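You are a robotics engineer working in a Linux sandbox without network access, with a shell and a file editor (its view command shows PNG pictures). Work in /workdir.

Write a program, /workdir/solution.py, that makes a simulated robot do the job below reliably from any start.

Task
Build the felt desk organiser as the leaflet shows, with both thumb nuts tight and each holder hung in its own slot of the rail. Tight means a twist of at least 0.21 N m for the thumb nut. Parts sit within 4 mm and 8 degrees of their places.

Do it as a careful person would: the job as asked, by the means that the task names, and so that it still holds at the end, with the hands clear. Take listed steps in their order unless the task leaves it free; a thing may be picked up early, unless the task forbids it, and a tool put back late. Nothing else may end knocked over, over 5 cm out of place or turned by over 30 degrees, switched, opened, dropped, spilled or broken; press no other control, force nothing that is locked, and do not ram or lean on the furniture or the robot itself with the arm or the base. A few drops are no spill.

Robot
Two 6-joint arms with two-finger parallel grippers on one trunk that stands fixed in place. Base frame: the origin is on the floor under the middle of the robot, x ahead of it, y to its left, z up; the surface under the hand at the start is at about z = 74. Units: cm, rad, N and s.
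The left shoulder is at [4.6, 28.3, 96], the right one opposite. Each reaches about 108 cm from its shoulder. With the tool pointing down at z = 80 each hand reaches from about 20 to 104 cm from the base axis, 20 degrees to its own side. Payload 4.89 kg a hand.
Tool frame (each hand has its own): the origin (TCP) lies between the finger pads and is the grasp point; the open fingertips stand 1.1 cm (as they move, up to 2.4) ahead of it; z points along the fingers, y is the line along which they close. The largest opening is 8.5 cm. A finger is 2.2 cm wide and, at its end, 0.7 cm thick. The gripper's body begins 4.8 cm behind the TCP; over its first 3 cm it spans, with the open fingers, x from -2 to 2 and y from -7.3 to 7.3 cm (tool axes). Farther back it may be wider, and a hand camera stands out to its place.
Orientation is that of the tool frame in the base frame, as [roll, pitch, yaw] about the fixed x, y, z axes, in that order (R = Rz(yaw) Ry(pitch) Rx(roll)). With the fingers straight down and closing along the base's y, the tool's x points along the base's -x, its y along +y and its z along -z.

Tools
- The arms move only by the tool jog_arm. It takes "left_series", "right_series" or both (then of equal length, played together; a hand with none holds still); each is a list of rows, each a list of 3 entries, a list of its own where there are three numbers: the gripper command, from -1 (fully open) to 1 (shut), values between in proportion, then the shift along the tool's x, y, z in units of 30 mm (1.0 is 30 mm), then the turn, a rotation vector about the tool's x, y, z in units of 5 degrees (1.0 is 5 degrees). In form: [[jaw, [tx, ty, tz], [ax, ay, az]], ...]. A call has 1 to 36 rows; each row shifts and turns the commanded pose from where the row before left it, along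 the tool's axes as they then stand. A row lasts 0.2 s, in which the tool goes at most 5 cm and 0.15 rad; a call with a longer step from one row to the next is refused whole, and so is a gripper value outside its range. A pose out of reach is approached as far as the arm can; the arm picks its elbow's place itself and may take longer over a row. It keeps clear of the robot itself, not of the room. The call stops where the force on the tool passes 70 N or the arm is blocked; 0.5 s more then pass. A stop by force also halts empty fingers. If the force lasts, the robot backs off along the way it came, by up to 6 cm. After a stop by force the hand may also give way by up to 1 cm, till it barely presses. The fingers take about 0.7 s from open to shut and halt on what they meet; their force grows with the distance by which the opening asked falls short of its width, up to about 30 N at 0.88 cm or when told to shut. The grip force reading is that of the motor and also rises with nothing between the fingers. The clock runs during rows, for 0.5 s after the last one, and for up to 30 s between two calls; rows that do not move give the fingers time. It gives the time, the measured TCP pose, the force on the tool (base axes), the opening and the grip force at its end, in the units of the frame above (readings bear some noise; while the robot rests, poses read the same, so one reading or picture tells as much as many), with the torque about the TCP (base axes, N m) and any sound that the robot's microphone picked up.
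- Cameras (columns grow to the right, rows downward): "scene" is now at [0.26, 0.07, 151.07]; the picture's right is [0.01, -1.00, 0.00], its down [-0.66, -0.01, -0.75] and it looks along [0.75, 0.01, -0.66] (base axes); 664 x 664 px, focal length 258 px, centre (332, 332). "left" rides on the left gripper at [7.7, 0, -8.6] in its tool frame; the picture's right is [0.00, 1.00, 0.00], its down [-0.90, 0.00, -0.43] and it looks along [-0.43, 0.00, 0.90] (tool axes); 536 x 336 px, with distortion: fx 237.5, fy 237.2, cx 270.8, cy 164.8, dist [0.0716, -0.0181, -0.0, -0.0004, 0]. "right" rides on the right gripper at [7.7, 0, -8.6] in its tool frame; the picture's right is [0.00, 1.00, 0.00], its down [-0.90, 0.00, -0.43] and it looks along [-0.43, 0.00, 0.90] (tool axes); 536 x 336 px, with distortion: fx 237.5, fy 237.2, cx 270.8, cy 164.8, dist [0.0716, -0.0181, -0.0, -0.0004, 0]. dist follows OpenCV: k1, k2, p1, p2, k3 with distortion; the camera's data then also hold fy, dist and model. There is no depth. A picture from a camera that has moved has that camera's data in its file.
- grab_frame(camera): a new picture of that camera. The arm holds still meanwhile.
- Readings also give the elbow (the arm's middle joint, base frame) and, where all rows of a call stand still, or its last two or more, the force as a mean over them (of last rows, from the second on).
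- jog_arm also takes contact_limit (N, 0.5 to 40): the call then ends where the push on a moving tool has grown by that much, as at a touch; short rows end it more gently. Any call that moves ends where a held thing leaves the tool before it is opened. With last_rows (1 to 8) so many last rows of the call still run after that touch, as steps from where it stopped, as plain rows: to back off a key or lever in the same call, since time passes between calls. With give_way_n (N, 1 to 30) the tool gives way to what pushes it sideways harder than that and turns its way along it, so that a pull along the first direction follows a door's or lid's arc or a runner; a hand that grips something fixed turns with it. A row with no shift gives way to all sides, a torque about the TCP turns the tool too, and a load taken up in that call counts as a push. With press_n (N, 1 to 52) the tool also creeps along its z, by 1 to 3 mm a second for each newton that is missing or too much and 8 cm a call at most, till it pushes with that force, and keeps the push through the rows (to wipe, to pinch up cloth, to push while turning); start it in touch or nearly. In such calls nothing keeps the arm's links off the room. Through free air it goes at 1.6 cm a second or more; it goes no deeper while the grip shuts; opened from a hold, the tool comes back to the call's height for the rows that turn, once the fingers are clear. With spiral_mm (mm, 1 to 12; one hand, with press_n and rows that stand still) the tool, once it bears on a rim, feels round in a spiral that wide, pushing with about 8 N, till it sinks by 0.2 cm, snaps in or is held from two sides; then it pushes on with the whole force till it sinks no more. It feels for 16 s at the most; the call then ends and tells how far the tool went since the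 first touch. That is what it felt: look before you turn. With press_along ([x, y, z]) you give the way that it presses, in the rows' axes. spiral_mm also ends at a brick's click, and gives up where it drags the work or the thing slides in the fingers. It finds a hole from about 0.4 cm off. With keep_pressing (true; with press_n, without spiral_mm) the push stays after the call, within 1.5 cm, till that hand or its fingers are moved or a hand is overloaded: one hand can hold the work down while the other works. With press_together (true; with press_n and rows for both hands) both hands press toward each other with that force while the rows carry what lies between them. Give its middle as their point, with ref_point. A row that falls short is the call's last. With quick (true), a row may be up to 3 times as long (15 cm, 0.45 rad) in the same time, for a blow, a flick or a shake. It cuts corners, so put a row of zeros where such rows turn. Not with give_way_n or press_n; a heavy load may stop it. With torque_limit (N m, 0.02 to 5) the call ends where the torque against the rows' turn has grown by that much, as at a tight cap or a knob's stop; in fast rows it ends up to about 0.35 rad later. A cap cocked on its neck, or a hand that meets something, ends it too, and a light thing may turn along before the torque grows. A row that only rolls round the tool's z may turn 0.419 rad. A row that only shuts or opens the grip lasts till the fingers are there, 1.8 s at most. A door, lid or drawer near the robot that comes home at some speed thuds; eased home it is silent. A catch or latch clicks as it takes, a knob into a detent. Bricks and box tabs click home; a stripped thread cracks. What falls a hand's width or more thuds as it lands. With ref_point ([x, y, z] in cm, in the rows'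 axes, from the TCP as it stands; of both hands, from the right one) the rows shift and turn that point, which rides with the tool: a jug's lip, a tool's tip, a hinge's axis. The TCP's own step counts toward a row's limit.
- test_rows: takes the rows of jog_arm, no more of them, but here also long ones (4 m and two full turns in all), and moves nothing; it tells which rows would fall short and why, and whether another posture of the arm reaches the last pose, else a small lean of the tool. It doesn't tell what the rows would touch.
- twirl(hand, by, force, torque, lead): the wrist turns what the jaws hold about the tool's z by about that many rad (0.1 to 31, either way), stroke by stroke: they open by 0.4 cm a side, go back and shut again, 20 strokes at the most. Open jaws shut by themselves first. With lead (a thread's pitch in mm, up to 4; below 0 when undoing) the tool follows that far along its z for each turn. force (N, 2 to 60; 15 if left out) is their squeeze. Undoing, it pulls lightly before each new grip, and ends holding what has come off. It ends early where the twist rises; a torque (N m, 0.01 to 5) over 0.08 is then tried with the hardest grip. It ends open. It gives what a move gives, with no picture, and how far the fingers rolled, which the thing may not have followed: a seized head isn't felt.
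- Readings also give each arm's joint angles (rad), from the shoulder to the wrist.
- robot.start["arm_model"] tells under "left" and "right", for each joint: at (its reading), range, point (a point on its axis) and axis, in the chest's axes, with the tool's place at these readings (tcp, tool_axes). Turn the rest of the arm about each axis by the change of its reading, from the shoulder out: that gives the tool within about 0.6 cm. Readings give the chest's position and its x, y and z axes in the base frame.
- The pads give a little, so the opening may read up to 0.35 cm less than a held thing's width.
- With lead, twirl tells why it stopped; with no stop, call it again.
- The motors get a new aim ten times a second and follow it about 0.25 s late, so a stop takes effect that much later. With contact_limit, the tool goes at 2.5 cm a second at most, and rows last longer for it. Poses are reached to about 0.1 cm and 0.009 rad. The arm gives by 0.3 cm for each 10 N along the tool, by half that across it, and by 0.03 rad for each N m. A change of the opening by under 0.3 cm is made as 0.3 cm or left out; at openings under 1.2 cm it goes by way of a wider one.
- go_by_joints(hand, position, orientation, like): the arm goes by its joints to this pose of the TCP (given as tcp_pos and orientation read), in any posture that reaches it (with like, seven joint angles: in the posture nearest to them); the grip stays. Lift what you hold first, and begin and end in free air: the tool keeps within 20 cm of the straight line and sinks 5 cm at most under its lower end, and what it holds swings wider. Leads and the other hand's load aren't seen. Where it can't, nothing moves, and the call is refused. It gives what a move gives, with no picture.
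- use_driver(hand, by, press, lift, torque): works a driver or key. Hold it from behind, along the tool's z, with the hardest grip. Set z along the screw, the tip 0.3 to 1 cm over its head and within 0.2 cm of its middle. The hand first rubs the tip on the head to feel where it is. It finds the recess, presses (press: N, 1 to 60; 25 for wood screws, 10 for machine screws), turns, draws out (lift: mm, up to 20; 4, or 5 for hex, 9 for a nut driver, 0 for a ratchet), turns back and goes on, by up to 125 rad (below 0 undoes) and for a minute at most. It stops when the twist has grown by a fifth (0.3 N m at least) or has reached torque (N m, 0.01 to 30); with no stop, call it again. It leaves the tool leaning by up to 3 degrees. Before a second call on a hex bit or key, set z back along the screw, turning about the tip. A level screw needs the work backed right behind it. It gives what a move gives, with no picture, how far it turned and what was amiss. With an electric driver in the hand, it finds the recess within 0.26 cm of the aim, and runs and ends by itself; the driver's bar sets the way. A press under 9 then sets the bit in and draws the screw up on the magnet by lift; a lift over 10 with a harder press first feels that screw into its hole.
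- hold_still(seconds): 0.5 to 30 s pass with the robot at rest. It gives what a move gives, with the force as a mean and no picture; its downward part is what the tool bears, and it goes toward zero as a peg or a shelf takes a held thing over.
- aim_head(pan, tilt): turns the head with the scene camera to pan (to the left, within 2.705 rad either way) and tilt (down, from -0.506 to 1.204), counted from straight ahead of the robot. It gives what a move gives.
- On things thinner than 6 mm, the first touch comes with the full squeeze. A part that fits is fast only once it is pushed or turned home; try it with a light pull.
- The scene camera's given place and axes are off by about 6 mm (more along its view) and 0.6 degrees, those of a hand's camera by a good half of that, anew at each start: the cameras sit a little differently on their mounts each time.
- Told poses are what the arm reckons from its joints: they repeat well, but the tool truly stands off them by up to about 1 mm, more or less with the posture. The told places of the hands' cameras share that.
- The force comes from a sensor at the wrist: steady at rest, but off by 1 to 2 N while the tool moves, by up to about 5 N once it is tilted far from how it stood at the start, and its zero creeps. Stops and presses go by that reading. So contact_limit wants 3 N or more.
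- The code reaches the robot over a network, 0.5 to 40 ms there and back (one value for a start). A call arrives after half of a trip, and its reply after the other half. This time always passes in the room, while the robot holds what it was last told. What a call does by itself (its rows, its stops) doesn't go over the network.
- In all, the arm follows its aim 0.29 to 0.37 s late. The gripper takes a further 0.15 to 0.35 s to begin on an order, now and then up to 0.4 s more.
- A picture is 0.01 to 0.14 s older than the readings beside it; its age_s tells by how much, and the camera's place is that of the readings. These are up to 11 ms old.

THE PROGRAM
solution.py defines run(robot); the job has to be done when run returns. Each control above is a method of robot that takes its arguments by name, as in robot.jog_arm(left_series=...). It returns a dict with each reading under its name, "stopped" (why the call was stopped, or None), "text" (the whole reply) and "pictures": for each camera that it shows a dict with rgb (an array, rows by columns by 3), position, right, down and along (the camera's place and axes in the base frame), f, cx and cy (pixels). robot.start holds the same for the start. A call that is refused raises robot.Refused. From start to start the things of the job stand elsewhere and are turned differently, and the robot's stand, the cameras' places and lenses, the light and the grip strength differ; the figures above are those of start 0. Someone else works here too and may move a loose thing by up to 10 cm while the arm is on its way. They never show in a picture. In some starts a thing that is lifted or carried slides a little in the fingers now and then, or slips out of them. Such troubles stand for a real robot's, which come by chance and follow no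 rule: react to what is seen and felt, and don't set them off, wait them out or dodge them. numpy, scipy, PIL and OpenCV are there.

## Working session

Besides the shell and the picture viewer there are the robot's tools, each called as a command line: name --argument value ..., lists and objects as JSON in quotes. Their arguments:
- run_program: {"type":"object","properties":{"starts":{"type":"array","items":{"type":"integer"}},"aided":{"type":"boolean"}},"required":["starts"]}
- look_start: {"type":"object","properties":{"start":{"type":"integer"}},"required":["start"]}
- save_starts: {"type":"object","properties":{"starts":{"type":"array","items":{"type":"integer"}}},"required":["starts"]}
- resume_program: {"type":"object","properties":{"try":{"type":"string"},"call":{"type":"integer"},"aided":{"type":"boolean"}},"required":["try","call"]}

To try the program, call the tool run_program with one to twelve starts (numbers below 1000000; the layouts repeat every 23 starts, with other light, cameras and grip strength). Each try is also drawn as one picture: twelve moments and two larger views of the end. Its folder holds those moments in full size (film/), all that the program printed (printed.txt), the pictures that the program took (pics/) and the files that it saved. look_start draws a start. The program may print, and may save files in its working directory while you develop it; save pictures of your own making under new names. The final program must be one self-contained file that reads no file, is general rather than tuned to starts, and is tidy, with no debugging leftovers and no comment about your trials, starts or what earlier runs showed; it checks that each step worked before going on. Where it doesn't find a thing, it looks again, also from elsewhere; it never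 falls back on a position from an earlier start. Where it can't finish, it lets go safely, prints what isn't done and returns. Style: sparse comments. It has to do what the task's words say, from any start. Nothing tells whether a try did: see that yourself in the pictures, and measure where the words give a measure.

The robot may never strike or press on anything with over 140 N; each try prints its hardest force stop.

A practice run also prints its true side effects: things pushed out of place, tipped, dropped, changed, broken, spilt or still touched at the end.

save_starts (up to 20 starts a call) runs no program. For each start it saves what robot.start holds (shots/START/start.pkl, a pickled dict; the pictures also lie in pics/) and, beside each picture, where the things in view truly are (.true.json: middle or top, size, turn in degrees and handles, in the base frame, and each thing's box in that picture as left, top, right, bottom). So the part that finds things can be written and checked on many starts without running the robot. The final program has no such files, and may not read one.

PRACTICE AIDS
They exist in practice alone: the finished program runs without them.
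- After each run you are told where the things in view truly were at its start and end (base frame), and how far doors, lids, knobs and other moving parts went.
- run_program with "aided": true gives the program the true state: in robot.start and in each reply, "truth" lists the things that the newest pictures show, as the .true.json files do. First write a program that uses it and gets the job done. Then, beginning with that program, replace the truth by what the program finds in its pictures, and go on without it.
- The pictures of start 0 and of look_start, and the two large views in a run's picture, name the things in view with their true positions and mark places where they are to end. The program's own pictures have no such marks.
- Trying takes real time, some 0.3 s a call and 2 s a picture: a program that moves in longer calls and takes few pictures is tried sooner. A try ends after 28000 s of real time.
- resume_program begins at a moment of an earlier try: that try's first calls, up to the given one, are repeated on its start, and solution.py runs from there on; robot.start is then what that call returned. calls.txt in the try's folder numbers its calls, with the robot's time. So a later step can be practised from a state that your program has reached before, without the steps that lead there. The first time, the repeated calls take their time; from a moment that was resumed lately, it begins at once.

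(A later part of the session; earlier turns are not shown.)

```bash
cd /workdir; ls; ls dev dev/src; wc dev/src/*; cat dev/build.sh; cat dev/src/a_geometry.py
```

```text
dev
pics
runs
shots
solution.py
start0
tools
view
dev:
ba.py
build.sh
col.py
data.py
dv.py
expl.py
kin.py
lib0.py
m1.py
m2.py
meas.py
sol.py
src
survey_old.py
t2.py
tsurvey.py

dev/src:
a_geometry.py
b_parts.py
c_vision.py
d_motion.py
  164   901  6634 dev/src/a_geometry.py
  256  1770 12325 dev/src/b_parts.py
  448  2853 22981 dev/src/c_vision.py
  254  1626 13080 dev/src/d_motion.py
 1122  7150 55020 total
#!/bin/sh
cat /workdir/dev/src/[a-y]_*.py > /workdir/dev/sol.py
"""Builds the felt desk organiser. Lengths are in cm, poses are 4x4 matrices in the base frame."""
from functools import cached_property
from itertools import product

import cv2
import numpy as np
from numpy.linalg import inv, norm
from scipy.spatial import ConvexHull
from scipy.spatial.transform import Rotation

TABLE = 74.0
X, Y, Z = EYE = np.eye(3)
DOWN = np.diag([-1.0, 1.0, -1.0])
RNG = np.random.default_rng(0)


# Geometry

def rot(vector):
    vector = np.asarray(vector, float)
    return Rotation.from_rotvec(vector.reshape(-1, 3)).as_matrix().reshape(vector.shape + (3,))


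def about(axis, degrees):
    return rot(np.radians(degrees)[..., None] * axis)


def rotvec(R):
    return Rotation.from_matrix(R[..., :3, :3].reshape(-1, 3, 3)).as_rotvec().reshape(R.shape[:-2] + (3,))


def pose(p=(0, 0, 0), R=EYE):
    p = np.asarray(p, float)
    T = np.zeros(np.broadcast_shapes(p.shape[:-1], R.shape[:-2]) + (4, 4))
    T[..., :3, :3], T[..., :3, 3], T[..., 3, 3] = R, p, 1
    return T


def carry(T, points):
    return points @ T[..., :3, :3].swapaxes(-1, -2) + T[..., None, :3, 3]


def place(T, point):
    return T[..., :3, :3] @ np.asarray(point, float) + T[..., :3, 3]


def unit(v):
    return v / np.maximum(norm(v, axis=-1, keepdims=True), 1e-9)


def dot(a, b):
    return (a * b).sum(-1)


def nudged(T, step, pivot):
    """T shifted by step[:3] and turned by step[3:] about a point, all in base axes."""
    R = rot(step[..., 3:])
    return pose(pivot + step[..., :3] - (R @ pivot[..., None])[..., 0], R) @ T


def apart(A, B, point=(0, 0, 0)):
    """Distance at a point and angle in degrees between two poses."""
    return norm(place(A, point) - place(B, point), axis=-1), np.degrees(norm(rotvec(inv(A) @ B), axis=-1))


class Solids:
    """Rounded boxes: poses (..., n, 4, 4) and sizes (..., n, 4), three half lengths and a radius."""

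    def __init__(self, T, size):
        self.T, self.size = T, size

    @classmethod
    def boxes(cls, rows):
        rows = np.array([list(r) + [0] * (7 - len(r)) for r in rows], float).reshape(-1, 7)
        low, high, radius = rows[:, 0:6:2], rows[:, 1:6:2], rows[:, 6:]
        return cls(pose((low + high) / 2), np.c_[(high - low) / 2 - radius, radius])

    @classmethod
    def join(cls, groups):
        groups = list(groups)
        batch = np.broadcast_shapes(*(g.T.shape[:-3] for g in groups))
        return cls(np.concatenate([np.broadcast_to(g.T, batch + g.T.shape[-3:]) for g in groups], -3),
                   np.concatenate([np.broadcast_to(g.size, batch + g.size.shape[-2:]) for g in groups], -2))

    def __add__(self, other):
        return Solids.join([self, other])

    def __getitem__(self, which):
        return Solids(self.T[..., which, :, :], self.size[..., which, :])

    def at(self, T):
        return Solids(T[..., None, :, :] @ self.T, self.size)

    def flat(self):
        return Solids(self.T.reshape(-1, 4, 4), np.broadcast_to(self.size, self.T.shape[:-2] + (4,)).reshape(-1, 4))

    def corners(self):
        signs = np.array(list(product((-1, 1), repeat=3)))
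        return carry(self.T, signs * (self.size[..., None, :3] + self.size[..., None, 3:]))

    def lowest(self):
        return (self.T[..., 2, 3] - dot(abs(self.T[..., 2, :3]), self.size[..., :3]) - self.size[..., 3]).min(-1)

    def gap(self, fixed, far=3.0):
        """Clearance to fixed solids for each pose of this batch, by separating axes."""
        own = self.flat()
        turn, half = fixed.T[:, :3, :3], fixed.size[:, :3]
        centre = (own.T[None, :, :3, 3] - fixed.T[:, None, :3, 3]) @ turn
        outside = centre - np.clip(centre, -half[:, None], half[:, None])
        reach = norm(own.size[:, :3], axis=1) + own.size[:, 3] + fixed.size[:, 3:] + far
        j, i = np.nonzero(dot(outside, outside) < reach ** 2)
        sides = own.T[i, :3, :3].swapaxes(1, 2) @ turn[j]
        crossed = np.cross(EYE[None, :, None], sides[:, None]).reshape(-1, 9, 3)
        axes = np.concatenate([np.broadcast_to(EYE, sides.shape), sides, crossed, outside[j, i][:, None]], 1)
        length = norm(axes, axis=2)
        space = (abs(axes @ centre[j, i][..., None]) - abs(axes) @ half[j][..., None]
                 - abs(axes @ sides.swapaxes(1, 2)) @ own.size[i, :3, None])[..., 0]
        space = np.where(length > 1e-4, space / np.maximum(length, 1e-4), -np.inf).max(1)
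        result = np.full(len(own.T), float(far))
        np.minimum.at(result, i, space - own.size[i, 3] - fixed.size[j, 3])
        return result.reshape(self.T.shape[:-2]).min(-1)

    def hide(self, points, eye, grow=-0.04):
        """Which points are out of the eye's sight."""
        turn, half = self.T[:, :3, :3], self.size[:, :3] + 0.75 * self.size[:, 3:] + grow
        mid = points.mean(0)
        way = unit(mid - eye)
        along = np.clip((self.T[:, :3, 3] - eye) @ way, 0, norm(mid - eye))
        off = norm(self.T[:, :3, 3] - eye - along[:, None] * way, axis=1)
        near = off < norm(half, axis=1) + norm(points - mid, axis=1).max()
        turn, half, centre = turn[near], half[near][:, None], self.T[near][:, None, :3, 3]
        start = (eye - centre) @ turn
        ray = (points - eye) @ turn
        ray[abs(ray) < 1e-9] = 1e-9
        middle, spread = -start / ray, abs(half / ray)
        a, b = middle - spread, middle + spread
        enter = np.maximum(np.maximum(a[..., 0], a[..., 1]), a[..., 2])
        leave = np.minimum(np.minimum(b[..., 0], b[..., 1]), b[..., 2])
        return ((leave > np.maximum(enter, 0)) & (enter < 1)).any(0)


def tip_ahead(width):
    return np.sqrt(32.5 - (width / 2 - 0.6) ** 2) - 3.27


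def hand_solids(width, spare=0.0):
    """The gripper as it opens from a width by some more, in the tool frame; fingers first, the camera last."""
    w, t, wide = width / 2, tip_ahead(width), min(width + spare, 8.5) / 2
    sides = [(1.1, wide + 0.8, t - 1.0, t), (1.1, wide + 1.4, t - 3.9, t - 1.0),
             (2.0, max(wide + 3.0, 4.6), -4.8, t - 3.8)]
    rows = [(-x, x, *sorted((s * w, s * y)), low, high) for x, y, low, high in sides for s in (-1, 1)]
    span = 6.5 + 0.2 * wide
    return Solids.boxes(rows + [(-2, 2, -span, span, -9.5, -4.8), (-3.8, 3.8, -3.8, 3.8, -16, -7.6, 2.6),
                                (-5.3, -2.5, -2, 2, -12.8, -9.1), (3, 10.1, -2.4, 2.4, -13.2, -8.5)])


def between(A, B, t):
    t = np.asarray(t, float)[..., None]
    return pose(A[..., :3, 3] * (1 - t) + B[..., :3, 3] * t, A[..., :3, :3] @ rot(rotvec(inv(A) @ B) * t))


def straight(A, B, step=1.0):
    distance, angle = apart(A, B)
    return between(A, B, np.linspace(0, 1, 2 + int(distance / step + angle / 4)))
```

```bash
cd /workdir; cat dev/src/b_parts.py
```

```text
# Parts. An edge sample is a point, its tangent and, on a cylinder's outline, a signed radius.

ROD, PLATE, RIB, POST_TOP, ROD_TOP = 15.55, 0.8, 1.4, 16.1, 18.0


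def line(a, b, radius=0.0):
    a, b = np.array(a, float), np.array(b, float)
    length = norm(b - a)
    n = int(np.ceil(min(length / 0.3, 3 + length / 0.9)))
    points = a + (np.arange(n)[:, None] + 1) / (n + 1) * (b - a)
    return np.vstack([np.c_[points, np.tile([*unit(b - a), r], (n, 1))] for r in {radius, -radius}])


def ring(x, y, z, radius, n=10):
    a = np.arange(n) * 2 * np.pi / n
    c, s, o = np.cos(a), np.sin(a), np.zeros(n)
    return np.c_[x + radius * c, y + radius * s, o + z, -s, c, o, o]


def rim(x0, x1, y0, y1, z, corner=0.0):
    return np.vstack([line((x0 + corner, y, z), (x1 - corner, y, z)) for y in (y0, y1)]
                     + [line((x, y0 + corner, z), (x, y1 - corner, z)) for x in (x0, x1)])


def block(x0, x1, y0, y1, z0, z1, corner=0.0):
    uprights = [line((x, y, z0), (x, y, z1), corner)
                for x in (x0 + corner, x1 - corner) for y in (y0 + corner, y1 - corner)]
    return np.vstack([rim(x0, x1, y0, y1, z, corner) for z in (z0, z1)] + uprights)


def chain(*points):
    return np.vstack([line(a, b) for a, b in zip(points, points[1:])])


class Shape:
    """A kind of part. A grip is (closing axis, its two faces, where the pads may bear, where to aim them)."""

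    def __init__(self, colour, boxes, edges, grips=(), twins=(), middle=None):
        self.colour, self.grips = colour, grips
        self.solids = Solids.boxes(boxes)
        self.edges = np.vstack(edges)
        self.corners = self.solids.corners().reshape(-1, 3)
        self.half = self.solids.size[:, :3] + self.solids.size[:, 3:]
        self.weight_at = np.average(self.solids.T[:, :3, 3], 0, self.half.prod(1))
        self.middle = (self.corners.min(0) + self.corners.max(0)) / 2 if middle is None else np.array(middle)
        self.radius = norm(self.corners - self.middle, axis=1).max()
        self.twins = self.turned([EYE, *twins])
        self.rests = self.resting_poses()

    @cached_property
    def grasps(self):
        return Grasps(self)

    def turned(self, rotations):
        R = np.array(rotations)
        return pose(self.middle - R @ self.middle, R)

    def resting_poses(self):
        """The ways it can lie on a level top, the upright one first."""
        hull = ConvexHull(self.corners)
        planes = np.unique(hull.equations.round(3), axis=0)
        rests = []
        for plane in sorted(planes, key=lambda p: p[2]):
            up = -unit(plane[:3])
            if any((self.twins[:, :3, :3] @ T[2, :3] @ up).max() > 0.999 for T in rests):
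                continue
            T = pose(R=Rotation.align_vectors([Z], [up])[0].as_matrix())
            points = carry(T, self.corners)
            T[:3, 3] = -np.r_[place(T, self.middle)[:2], points[:, 2].min()]
            points, weight = carry(T, self.corners), place(T, self.weight_at)
            foot = ConvexHull(points[points[:, 2] < 0.03, :2]).equations
            if -(foot @ np.r_[weight[:2], 1]).max() > 0.06 * weight[2]:
                rests.append(T)
        return np.array(rests)


class Grasps:
    """The ways to hold a shape: tool poses in its frame, with their widths and how poor they are."""

    def __init__(self, shape):
        found = []
        pad = np.mgrid[-1:1.01:0.125, -3.4:0:0.125].reshape(2, -1).T
        for axis, (low, high), patches, aims in shape.grips:
            width, plane = high - low, np.delete(EYE, axis, 0)
            tips, ways, poor = [], [], []
            for aim, angle, depth in product(aims, np.radians(np.arange(0, 360, 15)), (-0.2, 0.33, 1.2)):
                way = np.array([np.cos(angle), np.sin(angle)])
                tip = aim + depth * way
                a, b = (tip + pad @ [[-way[1], way[0]], way]).T
                on = np.any([(a > p[0]) & (a < p[1]) & (b > p[2]) & (b < p[3]) for p in patches], 0)
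                if on.sum() / 64 > 0.7:
                    lever = norm(np.array([a[on].mean(), b[on].mean()]) - plane @ shape.weight_at)
                    tips.append(tip @ plane + EYE[axis] * (low + high) / 2)
                    ways.append(way @ plane)
                    poor.append(0.35 / np.sqrt(a[on].var() + b[on].var()) + 64 / on.sum() + 0.15 * lever)
            tips, ways, poor = np.array(tips), np.array(ways), np.array(poor)
            for closing in (EYE[axis], -EYE[axis]):
                R = np.stack([np.cross(closing, ways), closing + 0 * ways, ways], 2)
                T = pose(tips - ways * tip_ahead(width), R)
                palm = Solids.boxes([(-2, 2, -4, 4, -9, tip_ahead(width) - 5.4)])
                ok = (hand_solids(width + 0.2) + palm).at(T).gap(shape.solids) > 0.05
                found.append((T[ok], np.full(ok.sum(), width), poor[ok]))
        self.T, self.width, self.poor = map(np.concatenate, zip(*found))

    def hands(self, which, spare):
        widths, index = np.unique(self.width[which], return_inverse=True)
        hands = [hand_solids(w, spare) for w in widths]
        return Solids(np.array([h.T for h in hands])[index], np.array([h.size for h in hands])[index])


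HALF_TURNS = [about(axis, 180) for axis in EYE]


def base_shape():
    plate, rib = (-17.25, 17.25, -6.83, 3.15, 0, PLATE), (-14.5, 14.5, -0.43, 0.43, PLATE, RIB)
    rods = [(x - 0.3, x + 0.3, -0.3, 0.3, PLATE - 0.3, ROD_TOP, 0.3) for x in (-ROD, ROD)]
    edges = [block(*plate, 1.0), block(*rib)] + [line((x, 0, PLATE + 0.3), (x, 0, 17), 0.29) for x in (-ROD, ROD)]
    return Shape("dark", [plate, rib] + rods, edges, middle=(0, -1.84, 0.4))


def post_shape():
    h = POST_TOP - PLATE
    edges = [ring(0, 0, h, 0.35), ring(0, 0, 0, 0.55)]
    for z, w in ((0, 0.5), (h, 0.73)):
        corners = [(1, w), (1.8, w), (1.8, 1.1), (-1, 1.1), (-1, -1.1), (1.8, -1.1), (1.8, -w), (1, -w), (1, w)]
        edges.append(chain(*[(x, y, z) for x, y in corners]))
    for s in (-1, 1):
        edges += [line((x, s * 1.1, 0), (x, s * 1.1, h)) for x in (-1, 1.8)]
        edges.append(chain((1.8, s * 0.5, 0), (1.8, s * 0.5, h - 0.8), (1.8, s * 0.73, h)))
    heights = (13.5, 11.5, 8.5)
    grips = [(1, (-1.1, 1.1), [(-1, 1.8, 0, h)], [(0.3, z) for z in heights]),
             (0, (-1.0, 1.8), [(-1.1, 1.1, 0, h)], [(0, z) for z in heights])]
    return Shape("metal", [(-1, 1, -1.1, 1.1, 0, h), (1, 1.8, 0.55, 1.1, 0, h), (1, 1.8, -1.1, -0.55, 0, h)],
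                 edges, grips)


ALONG = (0, -3, 3, -7, 7)


def panel_shape(colour, h):
    box = (-14.4, 14.4, -0.45, 0.45, 0, h)
    grips = [(1, (-0.45, 0.45), [(-14.4, 14.4, 0, h)], list(product(ALONG, (1.8, h - 1.8)))),
             (2, (0, h), [(-14.4, 14.4, -0.45, 0.45)], list(product(ALONG, [0])))]
    return Shape(colour, [box], [block(*box)], grips, HALF_TURNS)


def bar_shape():
    box = (-16.7, 16.7, -1.1, 1.1, 0, 1)
    holes = [ring(x, 0, z, 0.37) for x in (-ROD, ROD) for z in (-0.001, 1.001)]
    grips = [(1, (-1.1, 1.1), [(-16.7, 16.7, 0, 1)], list(product(ALONG, [0.5]))),
             (2, (0, 1), [(-16.7, 16.7, -1.1, 1.1)], list(product(ALONG, [0])))]
    return Shape("white", [box], [block(*box)] + holes, grips, HALF_TURNS)


SLOTS = {"pen cup": -9.9, "clip dish": -3.3, "marker pocket": 3.3, "cable hook": 9.9}


def rail_shape():
    edges = [line((-14.2, 0.45, 0), (14.2, 0.45, 0)), line((-14.2, -0.45, 0), (14.2, -0.45, 0)),
             line((-13.4, -1.2, 0.5), (13.4, -1.2, 0.5)), line((-13.4, -1.2, 2.4), (13.4, -1.2, 2.4)),
             line((-14.4, 0.45, 2.4), (14.4, 0.45, 2.4))]
    for s in (-1, 1):
        corners = [(s * 14.4, 0.45), (s * 14.4, -0.45), (s * 13.4, -0.45), (s * 13.4, -1.2)]
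        edges += [chain(*[(x, y, 2.4) for x, y in corners])] + [line((x, y, 0.35), (x, y, 2.4)) for x, y in corners]
    edges += [rim(x - 1.5, x + 1.5, -0.95, -0.45, z) for x in SLOTS.values() for z in (0.35, 2.4)]
    grips = [(1, (-1.2, 0.45), [(-13.4, 13.4, 0.5, 2.4)], list(product(ALONG, [1.3]))),
             (2, (0, 2.4), [(-14.4, 14.4, -0.45, 0.45)], list(product(ALONG, [0])))]
    return Shape("metal", [(-14.4, 14.4, -0.45, 0.45, 0, 2.4), (-13.4, 13.4, -1.2, -0.45, 0.35, 2.4)], edges, grips)


def nut_shape():
    edges = [ring(0, 0, 1.6, 1.35, 24), ring(0, 0, 0.5, 1.37, 24), ring(0, 0, 0, 0.8, 12), ring(0, 0, -0.001, 0.38, 8),
             line((0, 0, 0.5), (0, 0, 1.6), 1.38), line((0, 0, 0), (0, 0, 0.5), 0.8)]
    shape = Shape("dark", [(-1.4, 1.4, -1.4, 1.4, 0.5, 1.6, 0.55), (-0.8, 0.8, -0.8, 0.8, 0, 0.8, 0.4)], edges,
                  [(1, (-1.4, 1.4), [(-0.8, 0.8, 0.5, 1.6)], [(0, 0.8)])], about(Z, np.arange(15, 360, 15)))
    shape.rests = pose([(0, 0, 0), (0, 0, 1.6), (-1.05, 0, 1.38)], about(Y, np.array([0, 180, 90])))
    return shape


def hanger(h):
    """The bridge and tongue on a holder's back."""
    boxes = [(-1.2, 1.2, 0, 0.74, h - 0.3, h), (-1.2, 1.2, 0.43, 0.74, h - 1.55, h)]
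    return boxes, [block(*boxes[1])] + [line((x, 0, h), (x, 0.43, h)) for x in (-1.2, 1.2)]


def holder_shape(colour, d, h):
    boxes, edges = hanger(h)
    boxes += [(-2.05, 2.05, -0.2, 0, 0, h), (-2.05, 2.05, -d, 0.2 - d, 0, h), (-2.2, 2.2, 0.1 - d, -0.1, 0, 0.2),
              (-2.3, -2.1, 0.25 - d, -0.25, 0, h), (2.1, 2.3, 0.25 - d, -0.25, 0, h)]
    outer = block(-2.29, 2.29, -d, 0, 0, h, 0.4)
    edges += [outer[(outer[:, 1] < -0.01) | (outer[:, 2] < h - 0.01) | (abs(outer[:, 0]) > 1.2)],
              rim(-2.1, 2.1, 0.19 - d, -0.19, h, 0.3)]
    aims = [(y, z) for y in (-d / 2, -2.1) for z in (h - 1.5, h / 2, 1.3)]
    grips = [(0, (-2.3, 2.3), [(0.3 - d, -0.3, 0, h)], aims),
             (1, (-d, 0), [(-2, 2, 0, h - 1.6)], [(x, z) for x in (-1, 0, 1) for z in (0.8, h / 2 - 0.6)]),
             (1, (-d, 0.74), [(-1.2, 1.2, h - 1.55, h)], [(0, h - 1.2)])]
    return Shape(colour, boxes, edges, grips, middle=(0, -d / 2, h / 2))


def hook_shape():
    w, d, t, h = 1.39, 3.33, 0.37, 5.0
    boxes, edges = hanger(h)
    walls = [(-t, 0, 0, h), (-d, 0, 0, 0.55), (-d, t - d, 0, 2.3)]
    profile = [(0, 0), (0, h), (-t, h), (-t, 0.55), (t - d, 0.55), (t - d, 2.3), (-d, 2.3), (-d, 0), (0, 0)]
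    edges += [chain(*[(x, y, z) for y, z in profile]) for x in (-w, w)]
    edges += [line((-w, y, z), (w, y, z)) for y, z in profile[2:]]
    grips = [(0, (-w, w), walls, [(-2.4, 0.7), (-1.7, 1.0), (-0.9, 0.8), (-0.2, 2.5)]),
             (1, (-d, 0), [(-w, w, 0, 2.3)], [(0, 1.2)])]
    return Shape("red", boxes + [(-w, w, *wall) for wall in walls], edges, grips, middle=(0, -d / 2, h / 2))


def fixture_shape(boxes, colour="wood"):
    return Shape(colour, boxes, [block(*box) for box in boxes])


POST, NUT = post_shape(), nut_shape()
SHAPES = {"base": base_shape(), "wide panel": panel_shape("blue", 7.2), "narrow panel": panel_shape("teal", 5.0),
          "top bar": bar_shape(), "rail": rail_shape(), "first post": POST, "second post": POST,
          "pen cup": holder_shape("orange", 4.15, 7.5), "clip dish": holder_shape("yellow", 3.95, 3.2),
          "marker pocket": holder_shape("green", 2.78, 5.5), "cable hook": hook_shape(),
          "first nut": NUT, "second nut": NUT}
LEAFLET = fixture_shape([(-21.5, 21.5, -0.3, 9, 0, 30)], "white")
PEG_HOLDER = fixture_shape([(-5.5, 5.5, -3, 3, 0, 1.8)] + [(x - .3, x + .3, -.3, .3, 1.8, 4.1) for x in (-3.25, 3.25)])
SLOTTED_HOLDER = fixture_shape([(x - 1.5, x + 1.5, -6.4, 6.2, 0, 2.2) for x in (-6, 6)])


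class Thing:
    """A part or fixture with its believed pose. Parts that are mounted on it move with it."""

    def __init__(self, name, shape, T=None):
        self.name, self.shape, self.T = name, shape, T
        self.mounted = []

    def move(self, T):
        for part in self.mounted:
            part.T = T @ inv(self.T) @ part.T
        self.T = T

    def solids(self):
        return Solids.join(t.shape.solids.at(t.T) for t in [self] + self.mounted)

    def edges(self):
        return np.vstack([np.c_[carry(t.T, t.shape.edges[:, :3]), t.shape.edges[:, 3:6] @ t.T[:3, :3].T,
                                t.shape.edges[:, 6]] for t in [self] + self.mounted])

    def centre(self):
        return place(self.T, self.shape.middle)

    def lowest(self):
        return self.shape.solids.at(self.T).lowest()


def solids_of(things):
    return Solids.join([Solids.boxes([])] + [t.solids() for t in things if t.T is not None])
```

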